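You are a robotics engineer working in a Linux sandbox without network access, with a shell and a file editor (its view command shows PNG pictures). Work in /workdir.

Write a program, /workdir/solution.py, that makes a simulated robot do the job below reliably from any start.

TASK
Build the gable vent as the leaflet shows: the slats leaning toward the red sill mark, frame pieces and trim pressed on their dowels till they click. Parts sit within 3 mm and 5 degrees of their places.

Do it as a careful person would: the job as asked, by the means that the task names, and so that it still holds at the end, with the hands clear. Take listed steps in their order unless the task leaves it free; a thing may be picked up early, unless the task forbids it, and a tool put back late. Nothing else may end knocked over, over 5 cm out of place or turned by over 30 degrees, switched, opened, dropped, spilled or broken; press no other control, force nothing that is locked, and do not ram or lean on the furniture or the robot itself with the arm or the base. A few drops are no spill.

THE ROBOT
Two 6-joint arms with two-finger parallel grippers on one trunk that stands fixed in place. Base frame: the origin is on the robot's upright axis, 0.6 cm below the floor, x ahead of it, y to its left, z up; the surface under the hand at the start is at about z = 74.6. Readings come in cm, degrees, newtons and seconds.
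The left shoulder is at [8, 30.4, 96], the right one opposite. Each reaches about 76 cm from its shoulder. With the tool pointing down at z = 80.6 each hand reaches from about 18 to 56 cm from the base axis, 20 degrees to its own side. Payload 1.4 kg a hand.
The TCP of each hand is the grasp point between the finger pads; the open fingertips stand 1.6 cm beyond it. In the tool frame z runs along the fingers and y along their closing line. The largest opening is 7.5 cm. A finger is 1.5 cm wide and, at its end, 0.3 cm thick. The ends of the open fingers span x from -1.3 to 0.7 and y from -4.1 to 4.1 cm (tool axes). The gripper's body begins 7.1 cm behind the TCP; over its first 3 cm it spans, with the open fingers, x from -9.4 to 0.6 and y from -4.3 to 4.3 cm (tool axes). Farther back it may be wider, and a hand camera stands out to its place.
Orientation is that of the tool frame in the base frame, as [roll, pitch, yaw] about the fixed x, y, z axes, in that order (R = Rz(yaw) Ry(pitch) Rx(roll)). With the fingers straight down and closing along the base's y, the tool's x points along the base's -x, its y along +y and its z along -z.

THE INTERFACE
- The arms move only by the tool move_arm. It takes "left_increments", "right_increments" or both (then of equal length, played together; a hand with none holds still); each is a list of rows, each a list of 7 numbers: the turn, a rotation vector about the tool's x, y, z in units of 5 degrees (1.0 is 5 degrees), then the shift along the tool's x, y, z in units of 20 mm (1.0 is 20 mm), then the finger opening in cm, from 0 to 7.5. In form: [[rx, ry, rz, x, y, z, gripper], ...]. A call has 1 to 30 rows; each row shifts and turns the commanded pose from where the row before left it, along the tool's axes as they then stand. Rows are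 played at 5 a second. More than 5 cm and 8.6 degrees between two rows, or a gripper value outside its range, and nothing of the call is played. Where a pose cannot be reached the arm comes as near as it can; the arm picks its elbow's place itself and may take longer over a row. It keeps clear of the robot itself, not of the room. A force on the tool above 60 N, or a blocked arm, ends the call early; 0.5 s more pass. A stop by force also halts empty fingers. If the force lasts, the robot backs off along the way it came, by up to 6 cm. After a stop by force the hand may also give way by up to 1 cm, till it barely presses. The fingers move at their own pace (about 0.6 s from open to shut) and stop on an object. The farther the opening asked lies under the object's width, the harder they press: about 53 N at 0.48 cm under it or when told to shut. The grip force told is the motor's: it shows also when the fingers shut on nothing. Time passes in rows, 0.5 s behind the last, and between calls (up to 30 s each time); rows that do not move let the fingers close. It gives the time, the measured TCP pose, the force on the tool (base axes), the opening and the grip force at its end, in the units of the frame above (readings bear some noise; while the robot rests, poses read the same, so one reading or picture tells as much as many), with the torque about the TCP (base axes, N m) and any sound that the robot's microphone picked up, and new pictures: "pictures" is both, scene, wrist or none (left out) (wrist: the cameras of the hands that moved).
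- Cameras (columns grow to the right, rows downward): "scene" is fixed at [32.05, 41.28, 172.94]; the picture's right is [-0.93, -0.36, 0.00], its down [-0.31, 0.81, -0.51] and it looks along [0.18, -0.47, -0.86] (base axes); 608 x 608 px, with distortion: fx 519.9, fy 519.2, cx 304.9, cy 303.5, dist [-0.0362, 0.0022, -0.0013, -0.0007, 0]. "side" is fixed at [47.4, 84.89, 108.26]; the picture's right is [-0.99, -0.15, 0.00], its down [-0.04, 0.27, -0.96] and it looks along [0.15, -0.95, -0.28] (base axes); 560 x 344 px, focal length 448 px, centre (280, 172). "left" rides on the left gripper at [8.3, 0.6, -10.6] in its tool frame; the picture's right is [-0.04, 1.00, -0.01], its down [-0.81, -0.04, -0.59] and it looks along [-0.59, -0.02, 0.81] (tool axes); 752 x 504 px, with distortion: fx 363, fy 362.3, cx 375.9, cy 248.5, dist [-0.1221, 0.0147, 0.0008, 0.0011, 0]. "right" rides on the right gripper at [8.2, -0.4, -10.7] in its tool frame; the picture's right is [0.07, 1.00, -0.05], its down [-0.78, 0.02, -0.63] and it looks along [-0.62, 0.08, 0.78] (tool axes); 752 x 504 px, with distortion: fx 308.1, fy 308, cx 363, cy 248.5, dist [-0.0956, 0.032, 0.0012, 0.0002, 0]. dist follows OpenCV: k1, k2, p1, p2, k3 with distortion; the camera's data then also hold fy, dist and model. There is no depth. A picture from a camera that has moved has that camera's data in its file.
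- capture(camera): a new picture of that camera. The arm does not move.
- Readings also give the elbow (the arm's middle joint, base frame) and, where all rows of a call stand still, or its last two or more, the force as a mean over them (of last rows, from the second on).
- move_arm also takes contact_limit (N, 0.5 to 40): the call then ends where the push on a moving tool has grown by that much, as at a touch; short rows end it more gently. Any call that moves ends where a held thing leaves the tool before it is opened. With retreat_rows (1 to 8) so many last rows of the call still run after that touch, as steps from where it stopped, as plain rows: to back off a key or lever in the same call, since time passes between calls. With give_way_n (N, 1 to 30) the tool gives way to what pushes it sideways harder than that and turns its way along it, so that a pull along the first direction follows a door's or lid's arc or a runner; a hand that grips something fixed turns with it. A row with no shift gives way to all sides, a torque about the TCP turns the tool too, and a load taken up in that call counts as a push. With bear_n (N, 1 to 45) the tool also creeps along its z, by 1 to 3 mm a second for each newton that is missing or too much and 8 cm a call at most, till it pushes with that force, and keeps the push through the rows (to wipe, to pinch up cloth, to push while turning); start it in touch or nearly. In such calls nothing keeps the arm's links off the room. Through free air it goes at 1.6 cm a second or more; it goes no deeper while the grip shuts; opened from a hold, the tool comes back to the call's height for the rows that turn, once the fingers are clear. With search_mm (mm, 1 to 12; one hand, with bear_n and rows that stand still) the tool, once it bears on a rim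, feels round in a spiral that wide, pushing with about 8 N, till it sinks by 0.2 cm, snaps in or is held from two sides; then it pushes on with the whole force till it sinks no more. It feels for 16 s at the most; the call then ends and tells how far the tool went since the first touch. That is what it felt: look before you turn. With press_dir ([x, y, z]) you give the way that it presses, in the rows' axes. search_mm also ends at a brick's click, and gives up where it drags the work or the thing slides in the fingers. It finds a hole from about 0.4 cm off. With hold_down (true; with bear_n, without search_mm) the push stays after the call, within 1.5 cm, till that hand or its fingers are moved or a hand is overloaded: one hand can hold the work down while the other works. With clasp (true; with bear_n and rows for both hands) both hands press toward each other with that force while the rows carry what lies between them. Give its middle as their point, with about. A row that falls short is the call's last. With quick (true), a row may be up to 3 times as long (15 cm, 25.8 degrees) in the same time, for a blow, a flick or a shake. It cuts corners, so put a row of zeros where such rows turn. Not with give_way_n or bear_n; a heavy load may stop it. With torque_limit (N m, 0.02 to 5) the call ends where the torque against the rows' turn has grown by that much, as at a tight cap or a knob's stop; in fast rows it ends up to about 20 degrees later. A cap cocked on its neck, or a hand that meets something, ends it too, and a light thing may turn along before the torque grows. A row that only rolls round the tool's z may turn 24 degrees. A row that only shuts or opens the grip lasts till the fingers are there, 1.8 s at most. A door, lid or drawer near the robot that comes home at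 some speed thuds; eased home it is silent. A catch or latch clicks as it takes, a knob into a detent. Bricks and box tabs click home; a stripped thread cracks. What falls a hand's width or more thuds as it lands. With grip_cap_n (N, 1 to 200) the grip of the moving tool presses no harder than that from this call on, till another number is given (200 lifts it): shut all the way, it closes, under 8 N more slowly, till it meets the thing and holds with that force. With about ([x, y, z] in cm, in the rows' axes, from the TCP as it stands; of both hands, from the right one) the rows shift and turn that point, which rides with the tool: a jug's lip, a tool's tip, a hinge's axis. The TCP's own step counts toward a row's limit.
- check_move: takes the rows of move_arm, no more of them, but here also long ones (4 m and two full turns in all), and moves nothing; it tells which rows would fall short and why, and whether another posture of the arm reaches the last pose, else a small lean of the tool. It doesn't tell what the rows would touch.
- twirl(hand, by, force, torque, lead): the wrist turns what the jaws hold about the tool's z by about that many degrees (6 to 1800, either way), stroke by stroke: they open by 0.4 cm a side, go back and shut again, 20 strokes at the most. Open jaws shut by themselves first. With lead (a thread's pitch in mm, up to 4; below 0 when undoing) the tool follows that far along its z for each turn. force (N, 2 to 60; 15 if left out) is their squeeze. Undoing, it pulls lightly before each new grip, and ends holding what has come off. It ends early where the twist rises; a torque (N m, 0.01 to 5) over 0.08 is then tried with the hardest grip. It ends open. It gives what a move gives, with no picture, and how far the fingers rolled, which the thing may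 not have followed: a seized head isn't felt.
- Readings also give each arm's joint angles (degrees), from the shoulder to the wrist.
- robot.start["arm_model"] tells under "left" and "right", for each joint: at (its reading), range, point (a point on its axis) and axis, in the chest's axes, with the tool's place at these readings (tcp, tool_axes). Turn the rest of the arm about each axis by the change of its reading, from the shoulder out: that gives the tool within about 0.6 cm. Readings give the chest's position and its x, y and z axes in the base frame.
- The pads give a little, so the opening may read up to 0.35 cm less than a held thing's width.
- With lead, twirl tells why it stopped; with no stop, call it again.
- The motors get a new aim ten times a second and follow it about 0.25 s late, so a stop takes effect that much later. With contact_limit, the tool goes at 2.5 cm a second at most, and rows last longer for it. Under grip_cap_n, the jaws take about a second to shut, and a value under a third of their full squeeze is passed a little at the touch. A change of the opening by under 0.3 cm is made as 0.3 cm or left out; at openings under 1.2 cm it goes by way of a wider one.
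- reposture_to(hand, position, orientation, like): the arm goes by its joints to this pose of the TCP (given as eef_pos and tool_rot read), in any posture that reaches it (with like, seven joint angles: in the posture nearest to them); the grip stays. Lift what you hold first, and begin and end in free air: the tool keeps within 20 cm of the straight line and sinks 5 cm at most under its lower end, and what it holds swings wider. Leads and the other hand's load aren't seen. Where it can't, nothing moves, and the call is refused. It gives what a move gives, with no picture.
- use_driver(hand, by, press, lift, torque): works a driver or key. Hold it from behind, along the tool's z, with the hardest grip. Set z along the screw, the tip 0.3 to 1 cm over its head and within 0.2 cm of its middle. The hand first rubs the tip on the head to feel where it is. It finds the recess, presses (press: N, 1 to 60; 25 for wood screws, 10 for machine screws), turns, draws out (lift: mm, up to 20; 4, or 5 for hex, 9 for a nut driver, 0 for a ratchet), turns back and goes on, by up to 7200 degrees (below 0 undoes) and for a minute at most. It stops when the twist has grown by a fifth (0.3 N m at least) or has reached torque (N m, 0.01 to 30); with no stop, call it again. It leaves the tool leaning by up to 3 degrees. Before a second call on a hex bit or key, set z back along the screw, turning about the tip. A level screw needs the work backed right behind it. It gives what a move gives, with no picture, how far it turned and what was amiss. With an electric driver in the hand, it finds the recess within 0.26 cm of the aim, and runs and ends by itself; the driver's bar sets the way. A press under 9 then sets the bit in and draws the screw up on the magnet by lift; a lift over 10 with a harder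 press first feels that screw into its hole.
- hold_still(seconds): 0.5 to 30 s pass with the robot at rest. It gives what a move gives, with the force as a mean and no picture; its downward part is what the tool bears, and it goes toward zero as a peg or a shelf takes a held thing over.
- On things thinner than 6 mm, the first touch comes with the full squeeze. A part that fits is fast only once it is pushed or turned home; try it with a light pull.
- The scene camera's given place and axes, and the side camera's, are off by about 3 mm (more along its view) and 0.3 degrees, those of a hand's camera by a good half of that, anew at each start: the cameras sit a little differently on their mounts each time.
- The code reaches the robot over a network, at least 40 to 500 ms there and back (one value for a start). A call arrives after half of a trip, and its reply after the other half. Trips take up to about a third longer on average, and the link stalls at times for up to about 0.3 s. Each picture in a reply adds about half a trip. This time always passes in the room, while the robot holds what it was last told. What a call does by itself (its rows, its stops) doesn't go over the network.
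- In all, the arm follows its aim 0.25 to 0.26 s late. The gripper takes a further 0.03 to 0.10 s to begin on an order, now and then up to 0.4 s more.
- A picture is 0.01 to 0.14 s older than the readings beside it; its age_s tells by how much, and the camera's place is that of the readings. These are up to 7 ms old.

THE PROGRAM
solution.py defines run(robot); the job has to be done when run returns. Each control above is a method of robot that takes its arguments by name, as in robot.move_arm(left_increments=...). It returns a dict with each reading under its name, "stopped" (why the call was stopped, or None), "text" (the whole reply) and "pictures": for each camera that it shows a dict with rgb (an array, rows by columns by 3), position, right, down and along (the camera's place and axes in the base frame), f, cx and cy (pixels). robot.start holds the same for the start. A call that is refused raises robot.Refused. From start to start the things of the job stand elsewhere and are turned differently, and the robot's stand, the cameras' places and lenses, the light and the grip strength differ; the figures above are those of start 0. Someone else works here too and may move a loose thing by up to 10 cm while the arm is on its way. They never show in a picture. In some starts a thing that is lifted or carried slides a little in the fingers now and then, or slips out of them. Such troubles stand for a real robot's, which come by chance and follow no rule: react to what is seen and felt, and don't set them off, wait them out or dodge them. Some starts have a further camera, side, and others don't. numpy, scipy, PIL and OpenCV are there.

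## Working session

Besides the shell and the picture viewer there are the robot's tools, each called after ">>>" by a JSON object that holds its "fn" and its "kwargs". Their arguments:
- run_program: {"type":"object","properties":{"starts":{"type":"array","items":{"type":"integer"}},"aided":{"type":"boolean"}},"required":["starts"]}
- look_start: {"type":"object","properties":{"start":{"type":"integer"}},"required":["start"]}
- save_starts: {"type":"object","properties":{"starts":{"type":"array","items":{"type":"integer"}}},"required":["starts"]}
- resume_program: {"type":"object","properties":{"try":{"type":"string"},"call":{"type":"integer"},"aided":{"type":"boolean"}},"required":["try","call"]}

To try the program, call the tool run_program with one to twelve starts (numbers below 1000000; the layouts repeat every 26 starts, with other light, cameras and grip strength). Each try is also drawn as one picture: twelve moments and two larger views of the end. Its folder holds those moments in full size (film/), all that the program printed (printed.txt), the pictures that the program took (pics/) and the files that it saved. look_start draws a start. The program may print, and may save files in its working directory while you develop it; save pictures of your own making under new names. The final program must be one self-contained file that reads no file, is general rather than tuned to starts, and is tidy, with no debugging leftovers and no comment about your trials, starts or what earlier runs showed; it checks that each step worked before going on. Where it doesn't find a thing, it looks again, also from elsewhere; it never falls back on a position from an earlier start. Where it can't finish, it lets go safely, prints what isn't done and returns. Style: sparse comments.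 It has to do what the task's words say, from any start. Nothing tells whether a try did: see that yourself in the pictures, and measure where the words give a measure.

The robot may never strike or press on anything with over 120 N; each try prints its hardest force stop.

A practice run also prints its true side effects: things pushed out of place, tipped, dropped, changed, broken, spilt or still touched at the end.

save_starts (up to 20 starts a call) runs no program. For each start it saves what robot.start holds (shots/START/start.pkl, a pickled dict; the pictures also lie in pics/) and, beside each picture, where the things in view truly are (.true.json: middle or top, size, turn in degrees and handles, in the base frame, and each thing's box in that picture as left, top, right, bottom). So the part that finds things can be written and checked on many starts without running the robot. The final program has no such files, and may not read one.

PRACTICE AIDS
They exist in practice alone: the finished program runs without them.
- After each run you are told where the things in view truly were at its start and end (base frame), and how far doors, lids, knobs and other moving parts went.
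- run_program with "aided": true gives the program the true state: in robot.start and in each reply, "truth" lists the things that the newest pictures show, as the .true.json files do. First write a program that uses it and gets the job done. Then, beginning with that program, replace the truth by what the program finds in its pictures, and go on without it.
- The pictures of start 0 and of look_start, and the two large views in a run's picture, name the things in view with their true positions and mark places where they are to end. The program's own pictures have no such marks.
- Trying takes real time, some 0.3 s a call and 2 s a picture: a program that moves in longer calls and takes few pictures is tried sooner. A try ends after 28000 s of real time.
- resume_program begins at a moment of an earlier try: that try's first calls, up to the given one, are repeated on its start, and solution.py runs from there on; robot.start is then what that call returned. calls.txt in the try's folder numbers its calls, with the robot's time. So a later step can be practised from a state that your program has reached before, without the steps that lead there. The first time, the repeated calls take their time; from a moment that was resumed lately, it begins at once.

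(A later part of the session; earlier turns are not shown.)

```bash
cd /workdir && md5sum solution.py && ls runs | tail -15 && ls runs/057_start656 && ls runs/057_start656/film | head -30 && cat runs/057_start656/printed.txt && cat /tmp/m.py; wc -l src/*
```

```text
d086e7645c1ca69e58e863077644ddb4  solution.py
056_start575
056_start577
056_start588
056_start599
056_start625
057_start651
057_start653
057_start656
057_start657
057_start659
057_start661
057_start665
057_start667
057_start670
057_start674
calls.txt
film
film.png
pics
printed.txt
solution.py
00_0s.png
01_127s.png
02_300s.png
03_599s.png
04_776s.png
05_983s.png
06_1159s.png
07_1260s.png
08_1487s.png
09_1595s.png
10_1685s.png
11_1755s.png
out of the right arm's reach
things have moved near the rail
The vent is built.
import numpy as np
# end truth of batch 049: frame, 5 slats, left jamb, right jamb, 2 rails, 2 long trims, 2 short trims (x y z yaw)
D={521:"40.2 -2.2 75 -6;41.1 6 77.4 -6;40.7 1.9 77.4 -6;40.2 -2.2 77.4 174;39.9 -6.3 77.4 174;39.4 -10.4 77.4 174;32 -1.4 78 -6;48.4 -3 78 -6;41.4 9.7 78 174;39 -14.1 78 174;48.7 -3 80.7 174;31.7 -1.3 80.7 -6;41.4 9.7 80.7 174;39 -14.1 80.7 174",
522:"40.7 5.2 76 -6;41.6 13.1 78.3 -6;41.2 9.2 78.3 -6;40.8 5.2 78.3 174;40.3 1.3 78.3 -6;39.8 -2.7 78.3 -6;32.8 6.1 78.9 -6;48.6 4.3 78.9 -7;42 16.7 78.9 173;39.4 -6.3 78.9 -6;48.9 4.3 81.4 174;32.5 6.1 81.4 -7;42 16.7 81.4 -7;39.4 -6.3 81.4 174",
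524:"40.6 -1.9 76.1 172;40 -6 78.4 -8;40.6 -1.9 78.4 172;41.6 6.2 78.4 172;41.2 2.1 78.4 172;39.4 -10 78.4 -8;48.7 -3 79 172;32.5 -0.8 79 172;39 -13.7 79 172;42.2 9.9 79 -8;49 -3 81.7 -8;32.2 -0.7 81.7 -8;39 -13.7 81.7 172;42.2 9.9 81.7 -8",
526:"40.1 -0.8 75.9 93;31.5 -1.3 78.4 93;35.8 -1 78.4 93;44.3 -0.6 78.4 93;48.6 -0.3 78.4 93;40 -0.7 78.4 93;40.6 -9.3 79 93;39.6 7.8 79 93;27.7 -1.5 79 -86;52.5 -0.1 79 -87;39.6 8.1 81.7 94;40.6 -9.6 81.7 93;27.7 -1.5 81.7 93;52.5 -0.1 81.7 93",
528:"43 -8.2 75.8 -97;51.4 -9.2 78.3 -97;47.2 -8.8 78.3 -97;43 -8.1 78.3 -97;38.8 -7.6 78.3 -97;34.5 -7.2 78.3 83;44 0.2 78.9 -97;41.9 -16.7 78.9 -97;55.3 -9.7 78.9 -97;30.7 -6.7 78.9 83;44 0.5 81.6 83;41.9 -17 81.6 -97;55.3 -9.7 81.6 -97;30.7 -6.7 81.6 83",
530:"42.7 4.9 74.3 -65;50.3 8.6 76.7 -65;46.5 6.7 76.7 -65;42.6 5 76.7 -65;38.8 3.2 76.7 115;35.1 1.2 76.7 -65;39.1 12.5 77.3 -65;46.3 -2.7 77.3 -65;53.7 10.1 77.3 115;31.6 -0.4 77.3 -65;46.4 -3 80.1 -65;38.9 12.7 80.1 115;53.7 10.1 80.1 -65;31.6 -0.4 80.1 -65",
532:"41.3 -1 74.5 -74;49.3 1.3 76.9 106;45.3 0.2 76.9 106;41.3 -0.9 76.9 106;37.3 -2.1 76.9 106;33.3 -3.3 76.9 -74;39 7 77.5 -74;43.6 -9 77.5 -74;52.9 2.3 77.5 106;29.7 -4.3 77.5 106;39 7.3 80.2 106;43.7 -9.3 80.2 106;29.7 -4.3 80.2 -74;52.9 2.3 80.2 106",
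534:"43.3 -3.8 75.9 -91;51.4 -4 78.2 89;47.4 -3.9 78.2 89;43.3 -3.7 78.2 89;39.3 -3.7 78.2 89;35.3 -3.7 78.2 -91;43.5 4.2 78.8 -91;43.1 -11.9 78.8 -91;55 -4.1 78.8 89;31.6 -3.6 78.8 -91;43.5 4.5 81.4 89;43.1 -12.2 81.4 89;55 -4.1 81.4 89;31.6 -3.6 81.4 -91",
538:"40.6 2.4 75.6 -67;48.5 5.7 78 113;44.5 4 78 113;40.6 2.4 78 -67;36.6 0.8 78 -67;32.7 -0.9 78 -67;37.3 10.3 78.7 -68;43.8 -5.6 78.7 -67;52.1 7.1 78.7 113;29 -2.4 78.7 -67;44 -5.8 81.4 -68;37.2 10.6 81.4 112;52.1 7.1 81.4 112;29 -2.4 81.4 -68",
541:"44 2.2 75.4 -68;51.7 5.3 77.8 112;47.9 3.7 77.8 112;44 2.2 77.8 -68;40.2 0.7 77.8 -68;36.4 -0.9 77.8 -68;41 9.9 78.4 -68;47.1 -5.5 78.4 -68;32.9 -2.3 78.4 112;55.2 6.6 78.4 112;40.9 10.1 81.1 112;47.2 -5.8 81.1 -68;55.2 6.6 81.1 112;32.9 -2.3 81.1 -68"}
import sys; sys.path.insert(0,'/workdir')
from lib import leaflet,turn
K=['slat']*5+['left jamb','right jamb']+['rail']*2+['long trim']*2+['short trim']*2
for s,t in D.items():
    A=np.array([r.split() for r in t.split(';')],float); L=(A[1:,:3]-A[0,:3])@turn('z',A[:,3][0])[:3,:3]
    size=np.linalg.norm(A[8,:3]-A[9,:3])/2/11.71
    E=np.array([min((p-q.place*size for q in leaflet() if q.kind==k),key=np.linalg.norm) for p,k in zip(L,K)])*10
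    yaw=abs((A[1:,3]-A[0,3]+90)%180-90).max(); jy=abs((A[6:8,3]-A[0,3]+180)%360-180).max()
    print(s,f'size {size:.3f} | dowelled worst {np.linalg.norm(E[5:],axis=1).max():.1f} mm | slats sideways {np.linalg.norm(E[:5,:2],axis=1).max():.1f} mm, height vs jamb middle {E[:5,2].min():.1f}..{E[:5,2].max():.1f} | yaw {yaw:.0f} jamb yaw {jy:.0f}')
   174 src/a_geometry.py
   189 src/b_shapes.py
   262 src/c_vision.py
   238 src/d_arm.py
   204 src/e_world.py
   232 src/f_finding.py
   555 src/g_plan.py
   136 src/h_motion.py
   120 src/i_survey.py
   455 src/j_job.py
  2565 total
```

```bash
cd /workdir && cat src/j_job.py
```

```text
# ---------------------------------------------------------------- the job

# One corner goes in first and is laid against its wall, then the other end comes down: depth, tilt, shift along the part.
THREADING = np.array([(0.1, 4, -0.25), (0.4, 4, -0.25), (0.4, 4, -0.25), (0.4, 4, 0), (0.4, 4, 0.2), (0.4, 3, 0.22),
                      (0.45, 2, 0.22), (0.5, 1, 0.22), (0.55, 0, 0.18)])


class Fitting:
    """A part's way into its seat: at the height `walls` it gets between its neighbours, at `pins` onto its dowels."""

    def __init__(self, world, seat, part, flip):
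        self.world, self.seat, self.part, self.flip = world, seat, part, flip
        lean = np.radians(LEAN)
        walls = {"slat": JAMB[2] / np.cos(lean) + SLAT[2] + SLAT[0] * np.tan(lean), "rail": 2 * JAMB[2],
                 "short trim": 2 * LONG_TRIM[2]}
        self.walls, self.pins = world.size * walls.get(part.kind, 0), world.size * DOWEL_HEIGHT * (part.kind != "slat")
        self.top, self.feet = max(self.walls, self.pins), np.array([(0, -0.8, -1), (0, 0.8, -1)]) * part.shape.half
        self.up = self.pose(0)[:3, 2]

    def pose(self, height, tilt=0.0, along=0.0):
        """A tilt raises the end at -y if it is positive, the other one if not. A slat ducks under its slots' upper lips."""
        corner = np.array([0, np.sign(tilt), -1]) * self.part.shape.half
        across = 0 if self.pins else np.interp(self.walls - height, (0.3, 0.55, 0.9, 1.8), (-0.04, -0.15, -0.15, 0))
        return self.world.seat_pose(self.seat) @ twist(np.array([-tilt, 0, 0, across, along, height]), corner) @ self.flip

    def tool(self, *place):
        return self.pose(*place) @ inv(self.part.local)

    @property
    def ends(self):
        return apply(self.part.local, self.feet)

    def offsets(self):
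        return apply(inv(self.pose(0)) @ self.part.pose, self.feet) - self.feet

    def heights(self):
        return self.offsets() @ self.pose(0)[2, :3] / self.up[2]

    def entered(self):
        return (abs(self.offsets()) < (0.45, 0.45, 0.85 * self.pins or 3)).all()


class Job(Surveyor):
    def __init__(self, robot):
        super().__init__(robot)
        self.seats = leaflet()

    def build(self):
        for seat in self.seats:
            self.persist(seat)
        self.park()
        for home in list(self.world.homes.values()):
            try:
                self.restore(home)
            except Mishap as mishap:
                print("Not done: putting a board back;", mishap)
                self.park()

    def persist(self, seat):
        mishap, self.clicked = None, False
        for attempt in range(16):
            try:
                for arm in self.arms.values():
                    if arm.held and attempt % 2 == 0:
                        self.set_down(arm)
                if mishap or self.world.edge is None or self.planner.spot_cost(self.world.frame.pose[None], [seat])[0] > 3 * HARD:
                    self.survey(mishap and mishap.place)
                    self.bring_frame()
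                return self.fill(seat)
            except Mishap as error:
                print(mishap := error)
        raise mishap

    def fill(self, seat):
        fitting, seen = self.occupant(seat), 0
        for arm in self.arms.values() if fitting else ():
            if arm.held:
                self.set_down(arm)
            seen = self.oversee(arm, fitting.part, fitting.part.pose, seen)
        if not seat.part:
            holder = next((arm for arm in self.arms.values() if arm.held), None)
            self.secure(fitting or self.mount(self.get_ready(holder or self.fetch(seat), seat), seat))
        self.check(seat.part, 0.5)

    def occupant(self, seat):
        for part in self.world.known():
            if part.kind == seat.kind and not isinstance(part.parent, Arm):
                for fitting in (Fitting(self.world, seat, part, flip) for flip in part.shape.flips[:2]):
                    if fitting.entered():
                        return fitting
        return None

    def close_on(self, part, grasp):
        """Takes hold of a part that lies free or is held out by the other hand."""
        world, arm, giver = self.world, grasp.arm, part.parent if isinstance(part.parent, Arm) else None

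        def tool(back):
            return part.pose @ grasp.tool @ shift(-back * Z)

        if not giver:
            self.park(world.other(arm))
        arm.opening, planned, skew = grasp.opening, part.middle, apart(grasp.tool, grasp.squared)[1]
        self.travel(arm, arm.solve(tool(grasp.depth + 3.5)))
        part.doubt(0.4, 0.08)
        try:
            views = self.confirm(part, arm.side, giver.side if giver else "scene")
        except Mishap:
            if self.surveyed:
                self.planner.failed_grasps.append(tool(0))
            raise
        loose = () if self.surveyed else world.known(part, *world.boards, *world.stack(world.frame))
        neighbours = [body for body in loose if norm(body.middle - planned) < 20]
        shifted = norm(part.middle - planned) > (2.5 if self.surveyed else 1)
        if not giver and (shifted or any(gone([body], views) for body in neighbours)):
            raise Mishap(f"things have moved near the {part.kind}", planned)
        try:
            self.glide(arm, tool(grasp.depth + 0.7))
            self.settle(arm, tool(grasp.depth + 0.7), 0.13, loose=arm.pose[:3, 2], tries=3)
            self.glide(arm, tool(0), 0.7)
            if self.settle(arm, tool(0), 0.15, tries=2) > 0.6:
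                raise Mishap(f"the fingers didn't get round the {part.kind}", planned)
            pose = part.pose
            for newtons in (3, 9, 20, 200) if skew > 5 else (200,):  # a part that snaps round kicks its neighbours
                self.grip(arm, 0, grip_cap_n=newtons)
            if not -0.5 < arm.width - grasp.width < 0.35 + skew / 20:
                raise Mishap(f"missed the {part.kind}", planned)
        except Mishap:
            self.planner.failed_grasps.append(tool(0))
            self.grip(arm, grasp.opening)
            self.withdraw(arm, -arm.pose[:3, 2], grasp.depth + 3.5)
            raise
        offset = (inv(arm.pose) @ pose @ grasp.tool)[:3, 3] * (1, 0, 1)
        part.put(arm.pose @ shift(offset) @ inv(grasp.squared), np.array((0.7, 2, 0.7)) + skew / 4,
                 np.array((0.15, 0.1, 0.15)) + skew / 60, arm, arm.pose)
        arm.held, arm.clasp, self.surveyed = part, min(arm.width, grasp.width), False
        if giver:
            self.let_go(giver, 2.5)
            self.withdraw(giver, -giver.pose[:3, 2], 6)

    def let_go(self, arm, wider):
        arm.held = None
        self.grip(arm, arm.width + wider)

    def withdraw(self, arm, direction, distance):
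        """Moves straight out, then bends toward the shoulder as far as the reach demands."""
        home = unit((shoulder(arm.side) - arm.pose[:3, 3]) * (1, 1, 0))
        share = np.linspace(0, 1, int(distance / 1.2) + 3)[1:, None]
        paths = [arm.solve(shift(part * distance * (share * direction + share ** 2 * bend * home)) @ arm.pose)
                 for part in (1, 0.6, 0.3) for bend in (0, 0.2, 0.5, 1)]
        self.follow(arm, next((p for p in paths if slack(p).min() > min(0, slack(arm.q) - 1)), paths[-1]))

    def set_down(self, arm):
        part, tool = arm.held, self.planner.resting_place(arm)
        self.travel(arm, arm.solve(shift(8 * Z) @ tool))
        self.glide(arm, shift(-0.4 * Z) @ tool, 0.7)
        part.forget()
        self.let_go(arm, 1.5)
        self.withdraw(arm, unit(Z - arm.pose[:3, 2]), 8)

    def bring_frame(self):
        """Slides the frame to where the hands reach the seats that are left."""
        world, frame, seats = self.world, self.world.frame, [seat for seat in self.seats if not seat.part]
        for _ in range(0 if any(arm.held for arm in self.arms.values()) else 6):
            way = self.planner.frame_way(seats, 0.5 if len(world.stack(frame)) == 1 else 4)
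            grasp, way = self.planner.frame_grasp(way) if len(way) > 1 else (None, way)
            if not grasp:
                return
            arm, tight = grasp.arm, self.planner.side_room(way[1:]).min() < 0.7
            self.close_on(frame, grasp)
            stops, grip = [frame.pose, *way[1:], way[-1]], frame.local
            tools = np.vstack([line(a, b, 1.2, 4) for a, b in zip(stops, stops[1:])]) @ inv(grip)
            ahead = unit(np.diff([arm.pose, *tools], axis=0)[:, :3, 3] * (1, 1, 0))
            try:
                self.push(arm, tools, min(len(world.stack(frame)) - 1, 3) * ahead, Z)
            finally:
                pose = arm.pose @ grip
                middle = np.r_[pose[:2, 3], world.table + frame.shape.half[2]]
                frame.put(shift(middle) @ turn("z", heading(pose[:2, 0])), (0.02, 0.02, 3), (0.7, 0.7, 0.02))
                self.let_go(arm, grasp.opening - arm.width)
                self.withdraw(arm, unit(Z - arm.pose[:3, 2]), 9)
                if tight:
                    self.mistrust(frame.middle)
            self.confirm(frame, arm.side, "scene")
            if tight:
                self.survey()

    def fetch(self, seat):
        parts = [part for part in self.world.known() if part.kind == seat.kind and not part.fixed]
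        parts = [part for part in parts if self.world.over_frame(part)] or parts
        options = [(grasp, part) for part in parts if (grasp := self.planner.first_grasp(part, seat)) and grasp.cost < NO]
        if not options:
            if parts and self.surveyed:
                self.draw(parts[0], *self.planner.stroking(parts[0]), 4, 0.3)
            raise Mishap(f"no grasp on a {seat.kind}", parts[0].middle if parts else None)
        grasp, part = min(options, key=lambda o: o[0].cost)
        self.close_on(part, grasp)
        self.lift(grasp.arm, grasp)
        return grasp.arm

    def poise(self, part, place, newtons, stroke=0 * Z):
        """Brings the shut fingers over a place of a part; gives the arm, its pose in touch, and the place in tool axes."""
        cost, arm, tool = self.planner.pressing(apply(part.pose, place), newtons, stroke)
        if cost >= NO:
            raise Mishap(f"no way to press the {part.kind}", part.middle)
        grip = inv(part.pose) @ tool
        self.park(self.world.other(arm))
        arm.opening = 0
        self.travel(arm, arm.solve(shift(3 * Z) @ tool))
        self.confirm(part, arm.side)
        return arm, part.pose @ grip, apply(inv(grip), place)

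    def touch(self, arm, tool):
        self.glide(arm, shift(0.7 * Z) @ tool)
        self.settle(arm, shift(0.3 * Z) @ tool, 0.12, loose=Z, tries=3)

    def draw(self, part, place, stroke, newtons, friction):
        arm, tool, point = self.poise(part, place, newtons, stroke)
        self.touch(arm, tool)
        rows = np.arange(28)
        forces = np.outer(np.interp(rows, (0, 2, 25, 27), (0, newtons, newtons, 0)), friction * unit(stroke) - Z)
        self.push(arm, shift(np.outer(ramp(rows, 3, 24), stroke)) @ tool, forces, point)
        self.withdraw(arm, Z, 7)

    def restore(self, home):
        """Slides a board back to where it lay if it has come along with a part."""
        def nearest():
            return min(self.world.boards, key=lambda b: 25 if b.local is None else norm(b.middle - home))

        views, board = self.look("scene"), nearest()
        if not (self.planner.strokes or board.local is None or gone([board], views) or norm(board.middle - home) > 1):
            return
        for _ in range(4):
            board.forget()
            self.survey(home)
            board = nearest()
            if board.local is None or norm(board.middle - home) > 25:
                raise Mishap("it is nowhere to be seen")
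            way = (home - board.middle) * (1, 1, 0)
            if norm(way) < 3:
                return
            self.draw(board, board.shape.half * (0, 0.45, 1), unit(way) * min(norm(way) + 1, 7), 13, 0.6)
        raise Mishap("it doesn't slide")

    def lift(self, arm, grasp):
        """Takes the held part up, or puts it back if something else comes along."""
        world, part, start, askew = self.world, arm.held, arm.pose, arm.width > grasp.width + 0.04
        bases = [world.frame] if world.over_frame(part) else world.boards if askew else []
        for rise in (2.5, 5) if askew else (7,):
            self.withdraw(arm, Z, rise)
            if arm.width > grasp.width + 0.35 or (arm.tool(arm.goal) - arm.pose)[2, 3] > 3 or self.came_along(arm, *bases):
                self.put_back(arm, start, grasp.opening - arm.width)
                self.planner.failed_grasps.append(start)
                raise Mishap(f"the {part.kind} doesn't come free", part.middle)

    def came_along(self, arm, *bases):
        views = self.look(arm.side, "scene") if bases else []
        return any(gone(self.world.stack(base), views) and not self.trace_on_table(base, views) for base in bases)

    def put_back(self, arm, tool, wider):
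        self.glide(arm, tool, 0.5)
        arm.held.put(tool @ arm.held.local, 3, 0.5)
        self.let_go(arm, wider)
        self.withdraw(arm, -arm.pose[:3, 2], 7)

    def get_ready(self, arm, seat):
        """Passes the part from hand to hand till one holds it so that it can be seated."""
        part = arm.held
        for limit in (14, 20, 30, NO):
            part.doubt((0.5, 3, 0.5), (0.25, 0.05, 0.25), arm.pose)
            self.confirm(part, arm.side, "scene")
            cost = self.planner.seating(arm, seat)[0]
            if cost < limit:
                return arm
            _, pose, grasp = self.planner.handover(arm, part, seat, inv(part.local)[None], arm.width, np.zeros(1))
            if (grasp.cost >= NO or limit == NO) and cost < NO + 12:
                return arm
            if grasp.cost >= NO or limit == NO:
                self.set_down(arm)
                raise Mishap(f"no way to hand the {part.kind} over", arm.pose[:3, 3])
            self.travel(arm, arm.solve(pose @ inv(part.local)))
            part.doubt((0.5, 3, 0.5), (0.2, 0.05, 0.2), arm.pose)
            self.confirm(part, arm.side, "scene")
            if norm(apply(part.pose, part.shape.hull) - apply(pose, part.shape.hull)).max() < 2:
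                self.close_on(part, grasp)
                self.park(arm)
                arm = grasp.arm

    def mount(self, arm, seat):
        """Sets the held part onto its dowels or into its slots, and lets go."""
        world, part = self.world, arm.held
        _, flip, release = self.planner.seating(arm, seat)
        fitting, self.clicked = Fitting(world, seat, part, flip), False
        self.park(world.other(arm))
        self.travel(arm, arm.solve(fitting.tool(fitting.top + 2.5)))
        try:
            self.insert(arm, fitting, release + 0.2)
        except Mishap:
            if not self.clicked:
                self.back_out(arm, fitting)
                raise
        part.put(fitting.pose(0.2 if fitting.pins else 0), (1, 0.3, 0.1), (0.03, 0.05, 0.3 + release), world.frame)
        self.let_go(arm, 1.6 if fitting.pins else 0.8)
        self.withdraw(arm, fitting.up, 7)
        return fitting

    def back_out(self, arm, fitting):
        """Lifts the part out, rocking it so that the frame doesn't come along."""
        start, inside = arm.pose, arm.held and fitting.heights().min() < fitting.top - 0.2
        heights = np.arange(0.3, min(fitting.top, 4), 0.3)
        tools = shift(np.outer(heights, fitting.up)) @ start @ turn("y", 4 * np.sin(3 * heights))
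        if inside and slack(arm.solve(tools)).min() > 0:
            self.push(arm, tools, np.zeros((len(tools), 3)), Z)
        self.withdraw(arm, fitting.up, 6)
        if inside and fitting.pins and self.came_along(arm, self.world.frame):
            self.put_back(arm, start, 0.8)

    def oversee(self, helper, part, pose, seen=0, postures=()):
        """Brings the free hand's camera to where it sees a side of a part that will be at this pose."""
        spots = grid((-1, 1), (-1, -0.5, 0.5, 1), (-1, 1))
        sides = unit(spots * (1, 0.2, 0) @ pose[:3, :3].T + 0.55 * Z)
        shown = sides[:, 2] > 0.2
        return self.watch(helper, apply(pose, spots[shown] * part.shape.half), sides[shown], 8, seen, postures)

    def check(self, part, doubt):
        """Looks with both hands at a part and at the frame, either of which may have been shifted."""
        frame = self.world.frame
        if isinstance(part.parent, Arm):
            part.doubt(doubt * np.array((0.3, 4, 0.3)), doubt * np.array((0.35, 0.02, 0.35)), part.parent.pose)
        frame.doubt((0, 0, 0.5 * doubt), (0.2 * doubt, 0.2 * doubt, 0))
        if gone(self.world.stack(frame), self.confirm(part, *self.arms)):
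            raise Mishap("the frame has moved", frame.middle)

    def insert(self, arm, fitting, last):
        postures, seen = [arm.solve(fitting.tool(height)) for height in (fitting.top, -1)], 0
        threading = THREADING * ((1.6, 1.3, 1.2) if fitting.part.kind == "rail" else 1)
        first = max((1, -1), key=lambda end: slack(arm.solve(fitting.tool(fitting.top + 1, 4 * end))))
        for attempt in range(10):
            if attempt % 5 == 0:
                seen = self.oversee(self.world.other(arm), fitting.part, fitting.pose(fitting.top), seen, postures)
                self.check(fitting.part, 1.3)
            height = fitting.heights().max()
            if self.clicked or height < last + (min(0.4 + attempt / 20, 0.56) if fitting.pins else 0.9):
                return
            if self.planner.seating(arm, fitting.seat)[0] > NO + 12 or self.world.inland(self.world.frame.middle) < 4:
                break
            outside, end = 0 < fitting.walls < height + (0.25 if fitting.pins else 1.2), first * (1, -1, -1, 1)[attempt % 4]
            if outside or fitting.pins:
                height, lean = (fitting.walls, threading[0, 1:] * end) if outside else (fitting.pins, ())
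                if attempt == 0 or outside:
                    self.glide(arm, fitting.tool(height + 0.8, *lean), 0.6)
                    self.settle(arm, fitting.tool(height + 0.45, *lean), 0.12, fitting.ends, fitting.up, 3)
                    self.check(fitting.part, 0.25)
                stray = shift(RANDOM.normal(0, 0.012 * attempt, 3) * (1, 1, 0))
                self.settle(arm, stray @ fitting.tool(height + 0.2, *lean), 0.07 + 0.03 * outside, fitting.ends, fitting.up, 10)
            if outside:
                self.push(arm, [fitting.tool(height - depth, tilt * end, along * end) for depth, tilt, along in threading],
                          0 * threading, Z)
                height -= threading[-1, 0]
            if fitting.pins:
                goal = fitting.pins + 0.6 if height > fitting.pins + 1 else last
                self.slide(arm, fitting, height, goal, (3.5 if goal == last else 1.5) + attempt / 2)
            else:
                self.feed(arm, fitting, height, last, attempt)
            self.check(fitting.part, 1)
        raise Mishap(f"the {fitting.seat.name} doesn't go in", self.world.frame.middle)

    def slide(self, arm, fitting, start, end, newtons):
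        """Pushes a part in along its way, and eases off where it has got to."""
        share = np.linspace(0, 1, 7 + int(start - end))[1:]
        self.push(arm, [fitting.tool(start + (end - start) * s ** 1.3) for s in share],
                  -np.outer(newtons * share ** 2.5, fitting.up), fitting.ends.mean(0))
        height = np.clip(fitting.heights().mean() + 0.1, end, fitting.top)
        self.push(arm, [fitting.tool(height)] * 2, -np.outer((newtons / 2, 0.3), fitting.up), fitting.ends.mean(0))

    def feed(self, arm, fitting, start, end, attempt):
        """Wriggles a slat down its slots in short strokes, as one that catches would drag the frame along."""
        share, wriggle = np.linspace(0, 1, 7)[1:], np.array((1, 1, -0.5, -0.5, 0.5, 0)) * (0.5 + attempt / 6)
        upper_side = unit(Z - fitting.up[2] * fitting.up)
        for length in (1.4, 1.8, 2.4):
            goal = max(start - length, end)
            self.push(arm, [fitting.tool(start + (goal - start) * s) for s in share],
                      np.outer(wriggle, upper_side) - np.outer(share * (0.5 + attempt / 3), fitting.up), fitting.ends.mean(0))
            start = np.clip(fitting.heights().mean(), end, fitting.top)
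            if goal == end or start > goal + 0.7:
                break
        dragged = abs(fitting.offsets()[:, 0].mean())
        self.world.frame.doubt((0, 0, dragged), (0.7 * dragged, 0.7 * dragged, 0))
        self.push(arm, [fitting.tool(start)] * 2, np.zeros((2, 3)), Z)

    def secure(self, fitting):
        """Presses a part home: till it clicks or, a slat, till it is seen to be down."""
        part, frame = fitting.part, self.world.frame
        (centre, half), holes = part.shape.boxes[0], part.shape.holes
        span = holes[0] if fitting.pins else 0.6 * half * Y
        presses = [(0, 52), (1, 36), (-1, 36), (0, 60)]
        while not self.clicked:
            self.check(part, 0.5)
            if not presses or not fitting.pins and fitting.heights().max() < 0.25:
                break
            share, most = presses.pop(0)
            place = span * (1, share, 0) + (centre + half) * Z
            self.press(fitting, place, range(12, most + 1, 8) if fitting.pins else (3, most / 6))
            part.doubt((1, 0.2, 0), (0, 0, 0.2))
        if not fitting.pins:
            if fitting.heights().max() > 0.5:
                raise Mishap(f"{fitting.seat.name} isn't down", part.middle)
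            part.put(fitting.pose(0), (0.3, 2, 0.3), 0.08, frame)
        elif self.clicked:
            part.put(fitting.pose(0), 0.15, 0.03, frame)
        else:
            if "trim" in part.kind:  # its two faces look much alike, and it only clicks with the beads up
                part.put(part.pose @ turn("y", 180), 1, 0.1)
            raise Mishap(f"the {fitting.seat.name} didn't click", part.middle)
        part.fixed, fitting.seat.part = True, part

    def press(self, fitting, place, forces):
        """Bears on a place of a part with the shut fingers, harder and harder."""
        part, newtons = fitting.part, 0
        arm, tool, point = self.poise(part, place, forces[-1] * 0.7)
        if not fitting.entered():
            raise Mishap(f"the {fitting.seat.name} has left its place", part.middle)
        try:
            self.touch(arm, tool)
            for force in forces:
                self.push(arm, [tool] * 3, -np.outer(np.linspace(newtons, force, 3), Z), point)
                newtons = force
                if self.clicked:
                    break
            self.push(arm, [tool] * 7, -np.outer(np.linspace(newtons, 0, 7), Z), point)
        except Mishap as mishap:
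            print(mishap)
        self.withdraw(arm, Z, 7)
        if not self.clicked:
            self.oversee(self.world.other(arm), part, part.pose)

    def give_up(self):
        for step, arm in itertools.product((self.set_down, self.park), self.arms.values()):
            try:
                if arm.held or step == self.park:
                    step(arm)
            except Exception as error:
                print(error)


def run(robot):
    job = Job(robot)
    try:
        job.build()
    except Exception as error:
        print("Stopping:", error)
        job.give_up()
    missing = [seat.name for seat in job.seats if not seat.part]
    print("Not done: " + ", ".join(missing) if missing else "The vent is built.")
```

View /workdir/runs/057_start656/film.png

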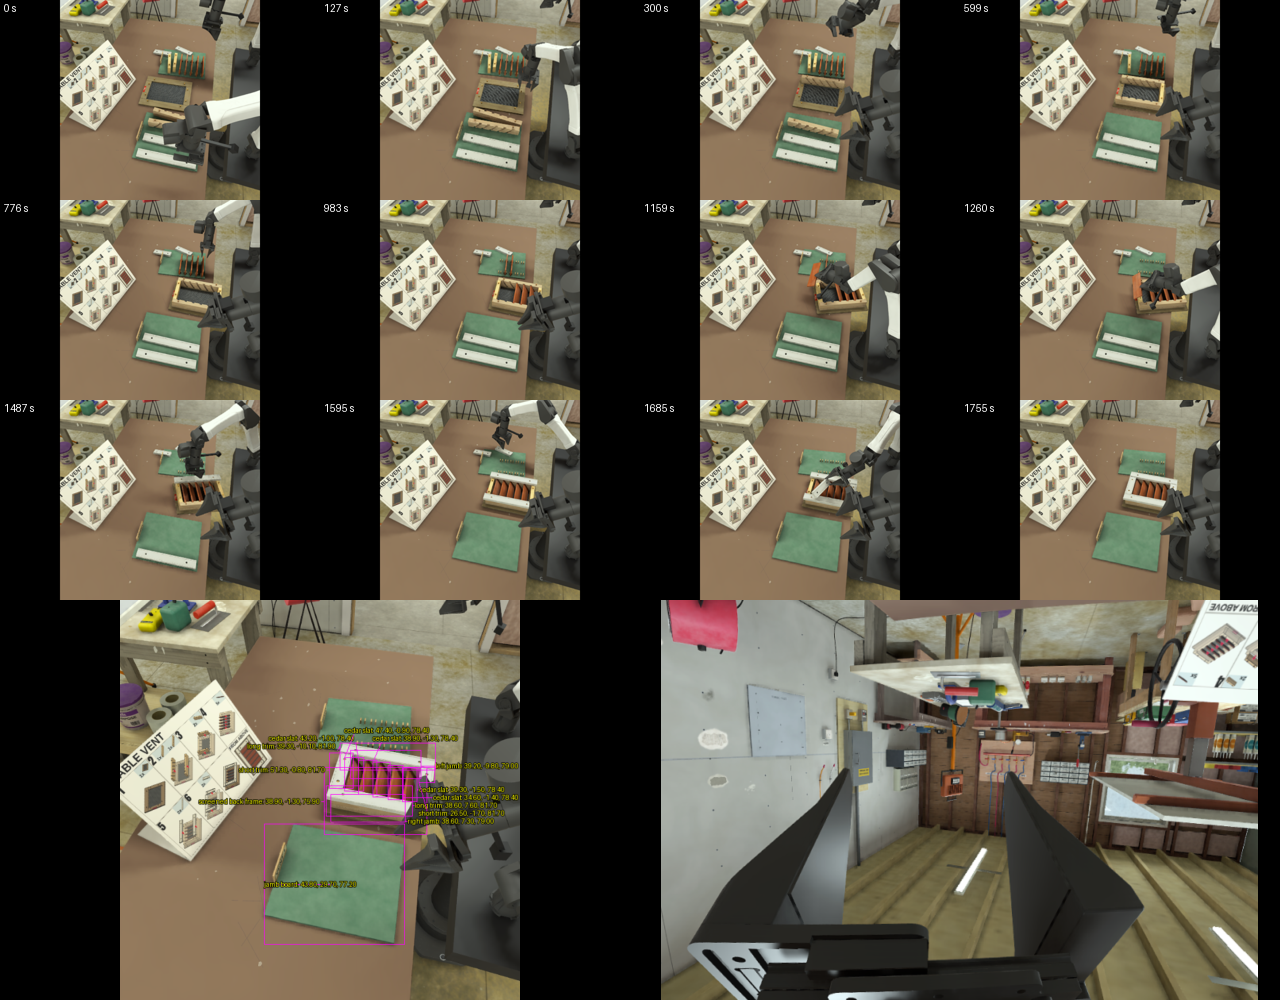

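```bash
cd /workdir && wc -l runs/057_start656/calls.txt && tail -5 runs/057_start656/calls.txt && grep -ic "snap\|click\|heard" runs/057_start656/calls.txt; ls runs/057_start656/pics | wc -l; ls runs/057_start656/pics | tail -12; cat pv; cat src/d_arm.py | sed -n 120,238p; cat src/h_motion.py
```

```text
1015 runs/057_start656/calls.txt
1011 1752.0 s move_arm
1012 1753.1 s hold_still
1013 1753.2 s capture
1014 1754.5 s hold_still
1015 1754.6 s capture
0
618
985_left.json
985_left.png
986_right.json
986_right.png
989_right.json
989_right.png
990_scene.json
990_scene.png
998_right.json
998_right.png
999_scene.json
999_scene.png
#!/usr/bin/env python3
# ./pv RUN START cols scale [crop x0,y0,x1,y1] names... (pics of a plain run; 's:a-b' = all scene pics in a range)
import sys,glob,cv2,numpy as np,os
run,s,cols,sc,*names=sys.argv[1:];d=f'/workdir/runs/{run}_start{s}/pics/';crop=None
if ',' in names[0]: crop=list(map(int,names.pop(0).split(',')))
F=sorted(glob.glob(d+'*.png'),key=lambda f:int(os.path.basename(f).split('_')[0]));num=lambda f:int(os.path.basename(f).split('_')[0]);fs=[]
for n in names:
    if ':' in n: c,r=n.split(':');a,b=map(int,r.split('-'));fs+=[f for f in F if a<=num(f)<=b and f.split('_')[-1][0] in c and 'side' not in f]
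    else: fs+=[f for f in F if num(f)==int(n)]
ims=[]
for f in fs:
    im=cv2.imread(f)
    if crop: im=im[crop[1]:crop[3],crop[0]:crop[2]]
    im=cv2.resize(im,None,fx=float(sc),fy=float(sc),interpolation=cv2.INTER_AREA if float(sc)<1 else cv2.INTER_CUBIC);cv2.putText(im,os.path.basename(f)[:-4],(3,14),0,.5,(0,255,255),1);ims.append(im)
h,w=max(i.shape[0] for i in ims),max(i.shape[1] for i in ims);c=int(cols);M=np.zeros((h*-(-len(ims)//c),w*c,3),np.uint8)
for k,i in enumerate(ims): M[k//c*h:k//c*h+i.shape[0],k%c*w:k%c*w+i.shape[1]]=i
cv2.imwrite('/workdir/v/m.png',M);print(len(ims),M.shape)
    balls += [(x, y, -7.4, 1.3, 0) for x, y in grid(np.linspace(-8.8, 0, 5), np.linspace(-4.2, 4.2, 5))]
    for row, z in enumerate(np.arange(TIP, -5.5, -0.5)):
        back, thick = (np.interp(-z, -FINGER[:, 0], FINGER[:, k]) for k in (1, 2))
        spots = [(back, y) for y in np.linspace(0, thick, int(thick / 0.65) + 2)]
        if row % 2 == 0:
            spots += list(grid(np.linspace(back, FINGER_FRONT, 3 if z > 0 else 5)[1:], (0, thick)))
        balls += [(x, k * y, z, 0, k) for x, y in spots for k in (-1, 1)]
    return np.array(balls)


HAND_SKIN = hand_skin()
PAD = np.array([(x, 0, z) for z in np.arange(TIP, -3.5, -0.8) for x in np.arange(FINGER_FRONT, z - 2.2, -0.6)])


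def hand_points(tool, width):
    return apply(tool, HAND_SKIN[:, :3] + np.multiply.outer(width, HAND_SKIN[:, 4:] * Y) / 2)


class Arm:
    """Readings and aim of one arm, and how its true pose differs from the one that is read."""

    def __init__(self, belief, side, start):
        self.belief, self.side, self.held, self.touching = belief, side, None, False
        self.q = self.aim = self.goal = self.visited = inverse(side, read_pose(start, side))
        self.width, self.opening, self.clasp = start[side + "_width"], WIDEST, 0.0
        self.droop, self.lag = np.zeros((2, 6))
        self.home = forward(side, self.q)[:3, 3]
        # Rows: joint offsets, twist of the base, sag per N m, backlash, what varies from posture to posture.
        self.errors = np.zeros((5, 6))
        self.errors[2:4] = (0, 0.05, 0.06, 0.21, 0.31, 0), (0, -0.08, -0.26, 0.11, 0.16, 0)
        root = np.diag(np.ravel([(0.3, 0.3, 0.3, 1.9, 1.6, 2.6), (0.65, 0.65, 0.45, 0.28, 0.28, 0.28),
                                 (0, 0.02, 0.03, 0.1, 0.1, 0.1), (0, 0.15, 0.13, 0.13, 0.1, 0.1), WANDER]))
        root[9:12, :6] = -screws(side, self.q, self.home)[3:] @ root[:6, :6]
        self.rows = belief.enrol(root, self.correct)
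        self.correct(np.zeros(30))
        self.lens, self.camera = View(start["pictures"][side]), Placed(belief)
        self.camera.put(self.pose @ inv(read_pose(start, side)) @ self.lens.pose, 0.12, 0.15, self)
        block(self.lens, [apply(read_pose(start, side), hull) for hull in hand_hulls(WIDEST)], 8)
        self.rest = np.array([20.0 * SIDE[side], -35, 20, -45, 0, 0])

    def correct(self, step):
        self.errors += step.reshape(5, 6)
        self.base = twist(self.errors[1], self.home)
        self.pose = self.tool(self.visited)

    def visit(self, q):
        """Pictures are from now on taken as made in this posture."""
        keep = np.exp(-norm(q - self.visited) / 25 - 0.005)
        self.belief.renew(self.rows[24:], np.diag(WANDER) * np.sqrt(1 - keep ** 2), keep)
        self.visited = q
        self.correct(np.r_[np.zeros(24), (keep - 1) * self.errors[4]])

    def unsettle(self, touching):
        """A touch, and the end of one, bends the links a little."""
        if touching or self.touching:
            self.belief.renew(self.rows[24:], np.diag(WANDER) * (1 + touching), 0.3)
            self.correct(np.r_[np.zeros(24), -0.7 * self.errors[4]])
        self.touching = touching

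    def offsets(self, q):
        load = own_load(self.side, q)
        return self.errors[0] + self.errors[2] * load + self.errors[3] * np.tanh(load / 0.1) + self.errors[4]

    def tool(self, q):
        return self.base @ forward(self.side, q + self.offsets(q))

    def solve(self, tool):
        q = true = inverse(self.side, inv(self.base) @ tool)
        for _ in range(3):
            q = true - self.offsets(q)
        return q

    def solve_roughly(self, tool):
        return inverse(self.side, inv(self.base) @ tool) - self.errors[0]

    def jacobian(self, pivot):
        load = own_load(self.side, self.visited)
        joints = screws(self.side, self.visited + self.errors[0], apply(inv(self.base), pivot))
        parts = [joints, carry(shift(self.home), pivot), joints * load, joints * np.tanh(load / 0.1), joints]
        return np.hstack(parts) @ self.rows

    def limbs(self, q):
        """Centres of the balls round the upper arm, the forearm and the wrist."""
        joints = links(self.side, q + self.errors[0])
        return np.concatenate([apply(self.base @ joints[k], centres) for k, centres in LIMBS], -2)

    def hulls(self):
        ball = unit(np.vstack([CORNERS, np.eye(3), -np.eye(3)])) * 1.12
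        return ([apply(self.pose, hull) for hull in hand_hulls(self.width)]
                + [apply(self.pose, b[:3] + b[3] * ball) for b in HAND_BALLS]
                + [centre + LIMB_RADIUS * ball for centre in self.limbs(self.q)])

    def give(self, q, force, point):
        """How far beyond q the joints are to be aimed for the hand to exert a force at a point."""
        return np.degrees(force @ screws(self.side, q, point)[..., 3:, :]) / 100 / STIFFNESS

    def weight(self, q):
        if not self.held:
            return 0
        newtons = 0.0045 * 8 * self.held.shape.boxes[:, 1].prod(1).sum()
        return self.give(q, newtons * Z, (forward(self.side, q) @ self.held.local)[..., :3, 3])

    def lead(self, path, start):
        """The aims that take the joints along a path in spite of friction and load."""
        lags, self.goal = [], path[-1]
        for step in np.diff([start, *path], axis=0):
            self.lag = np.clip(self.lag + STICKING * step, -FRICTION, FRICTION)
            lags.append(self.lag)
        return path + self.droop + self.weight(path) + lags


def block(view, hulls, margin):
    for hull in hulls:
        if ((hull - view.eye) @ view.pose[:3, 2]).min() > 1:
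            shape = cv2.convexHull(view.project(hull).astype(np.int32))
            cv2.fillConvexPoly(view.blocked, shape, 1)
            cv2.polylines(view.blocked, [shape], True, 1, 2 * margin)


# ---------------------------------------------------------------- moving and looking


class Mishap(Exception):
    """A step didn't go as planned; `place` is where to look."""

    def __init__(self, what, place=None):
        super().__init__(what)
        self.place = place


class Halt(Mishap):
    """The robot ended a move early."""


class Rig:
    def __init__(self, robot):
        self.robot, self.world = robot, World(robot.start)
        self.planner, self.arms = Planner(self.world), self.world.arms
        self.reply, self.clicked = robot.start, False

    def take(self, reply):
        self.reply = reply
        self.clicked |= any(sound in str(reply.get("heard")) for sound in ("snap", "click"))
        for side, arm in self.arms.items():
            arm.q, arm.width = inverse(side, read_pose(reply, side)), reply[side + "_width"]
            arm.visit(arm.q)

    def play(self, arm, aims, rest=1, **options):
        """Sends the arm's aim through these postures, one row each unless a step is too long for that."""
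        aims = [arm.aim, *(np.clip(aim, JOINT_LOW, JOINT_HIGH) for aim in aims)]
        aims = np.vstack([arm.aim, *(joint_steps(arm.side, a, b, 4.8, 8.4) for a, b in zip(aims, aims[1:])),
                          *[aims[-1]] * rest])
        poses = forward(arm.side, aims)
        steps = between(np.eye(4), inv(poses[:-1]) @ poses[1:]) / (5, 5, 5, 2, 2, 2)
        rows = np.c_[steps.round(7), np.full(len(steps), arm.opening)].tolist()
        for k in range(0, len(rows), 30):
            self.take(self.robot.move_arm(**{arm.side + "_increments": rows[k:k + 30]}, **options))
            arm.aim = aims[:k + 31][-1]
            trouble = self.reply["stopped"] or next((v for k, v in self.reply.items() if "out of reach" in k), None)
            if trouble:
                arm.aim, arm.goal, arm.droop = arm.q, arm.q, np.zeros(6)
            for hand in self.arms.values():
                if hand.held and hand.width < hand.clasp / 2:
                    part, hand.held = hand.held, None
                    part.forget()
                    raise Mishap(f"the {part.kind} slipped out of the fingers", hand.pose[:3, 3])
            if trouble:
                raise Halt(f"the {arm.side} arm was stopped: {trouble}", arm.pose[:3, 3])

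    def follow(self, arm, path):
        """Moves through free air, and learns from where the joints come to rest."""
        arm.unsettle(False)
        self.play(arm, arm.lead(np.array(path), arm.q))
        arm.droop = np.clip(arm.droop + 0.6 * np.clip(path[-1] - arm.q, -2, 2), -2.5, 2.5)

    def push(self, arm, tools, forces, point):
        """Goes through poses while exerting these forces at a point, which is given in tool axes."""
        path = arm.solve(np.array(tools))
        gives = [arm.give(q, force, apply(forward(arm.side, q), point)) for q, force in zip(path + arm.errors[0], forces)]
        arm.unsettle(True)
        self.play(arm, arm.lead(path, arm.goal) + gives)

    def travel(self, arm, goal):
        width = arm.width if arm.held else max(arm.width, arm.opening)
        stops, safe = self.planner.route(arm, goal, width)
        other = self.world.other(arm)
        if not safe and not other.held and abs(other.q - other.rest).max() > 5:
            self.go_through(other, self.planner.route(other, other.rest, other.width)[0])
            stops, safe = self.planner.route(arm, goal, width)
        if not safe:
            raise Mishap(f"no free way for the {arm.side} arm")
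        self.go_through(arm, stops)

    def go_through(self, arm, stops):
        path = []
        for a, b in zip([arm.q, *stops], stops):
            if abs(b - a).max() > 0.3 or b is stops[-1]:
                near = b + (a - b) * min(0.5, 2.5 / (abs(b - a).max() + 1e-9))
                path += [*joint_steps(arm.side, a, near, 3.2, 7), (near + b) / 2, b]
        self.follow(arm, path)
        aim = arm.q + arm.lag + arm.weight(arm.q)
        if abs(aim - arm.aim).max() > 2.2:  # the robot has changed its commanded pose, as it does after falling short
            arm.aim, arm.goal, arm.droop = aim, arm.q, np.zeros(6)
            self.follow(arm, path[-1:])

    def glide(self, arm, tool, cm=1.0):
        path = arm.solve(line(arm.pose, tool, cm, 4))
        if slack(path).min() < min(-1, slack(arm.q) - 1):
            raise Mishap(f"out of the {arm.side} arm's reach")
        self.follow(arm, path)

    def settle(self, arm, tool, tolerance, points=((0, 0, TIP),), loose=np.zeros(3), tries=6):
        """Corrects till the points, in tool axes, are where they should be; along `loose` it matters less."""
        droop = arm.droop
        for k in range(tries + 1):
            off = apply(arm.pose, points) - apply(tool, points)
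            error = norm(off - 0.6 * np.outer(off @ loose, loose)).max()
            blocked = k >= min(3, tries) and norm(off).max() > 0.45
            if blocked or k == tries > 3 and error > 2 * tolerance:
                arm.droop = droop
            if blocked or error < tolerance or k == tries:
                return error
            self.glide(arm, tool)

    def grip(self, arm, opening, **options):
        arm.opening = float(np.clip(opening, 0, WIDEST))
        try:
            self.play(arm, [], 2, **options)
        except Halt:
            self.play(arm, [], 2, **options)

    def look(self, *cameras, focus=None):
        self.take(self.robot.hold_still(seconds=0.5))
        views = [self.world.view(name, self.robot.capture(camera=name)["pictures"][name]) for name in cameras]
        self.world.study(views, focus)
        return views

    def park(self, *arms):
        for arm in arms or self.arms.values():
            if arm.held:
                self.travel(arm, arm.solve(shift(8 * Z) @ self.planner.resting_place(arm)))
            elif abs(arm.q - arm.rest).max() > 5:
                self.travel(arm, arm.rest)

    def watch(self, arm, points, normals, headroom, seen=0, postures=()):
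        q, better = self.planner.viewpoint(arm, points, normals, headroom, seen, postures)
        stops, safe = ([], False) if q is None else self.planner.route(arm, q, WIDEST)
        if not safe:
            return seen
        arm.opening = WIDEST
        with contextlib.suppress(Halt):
            self.go_through(arm, stops)
        return better
```

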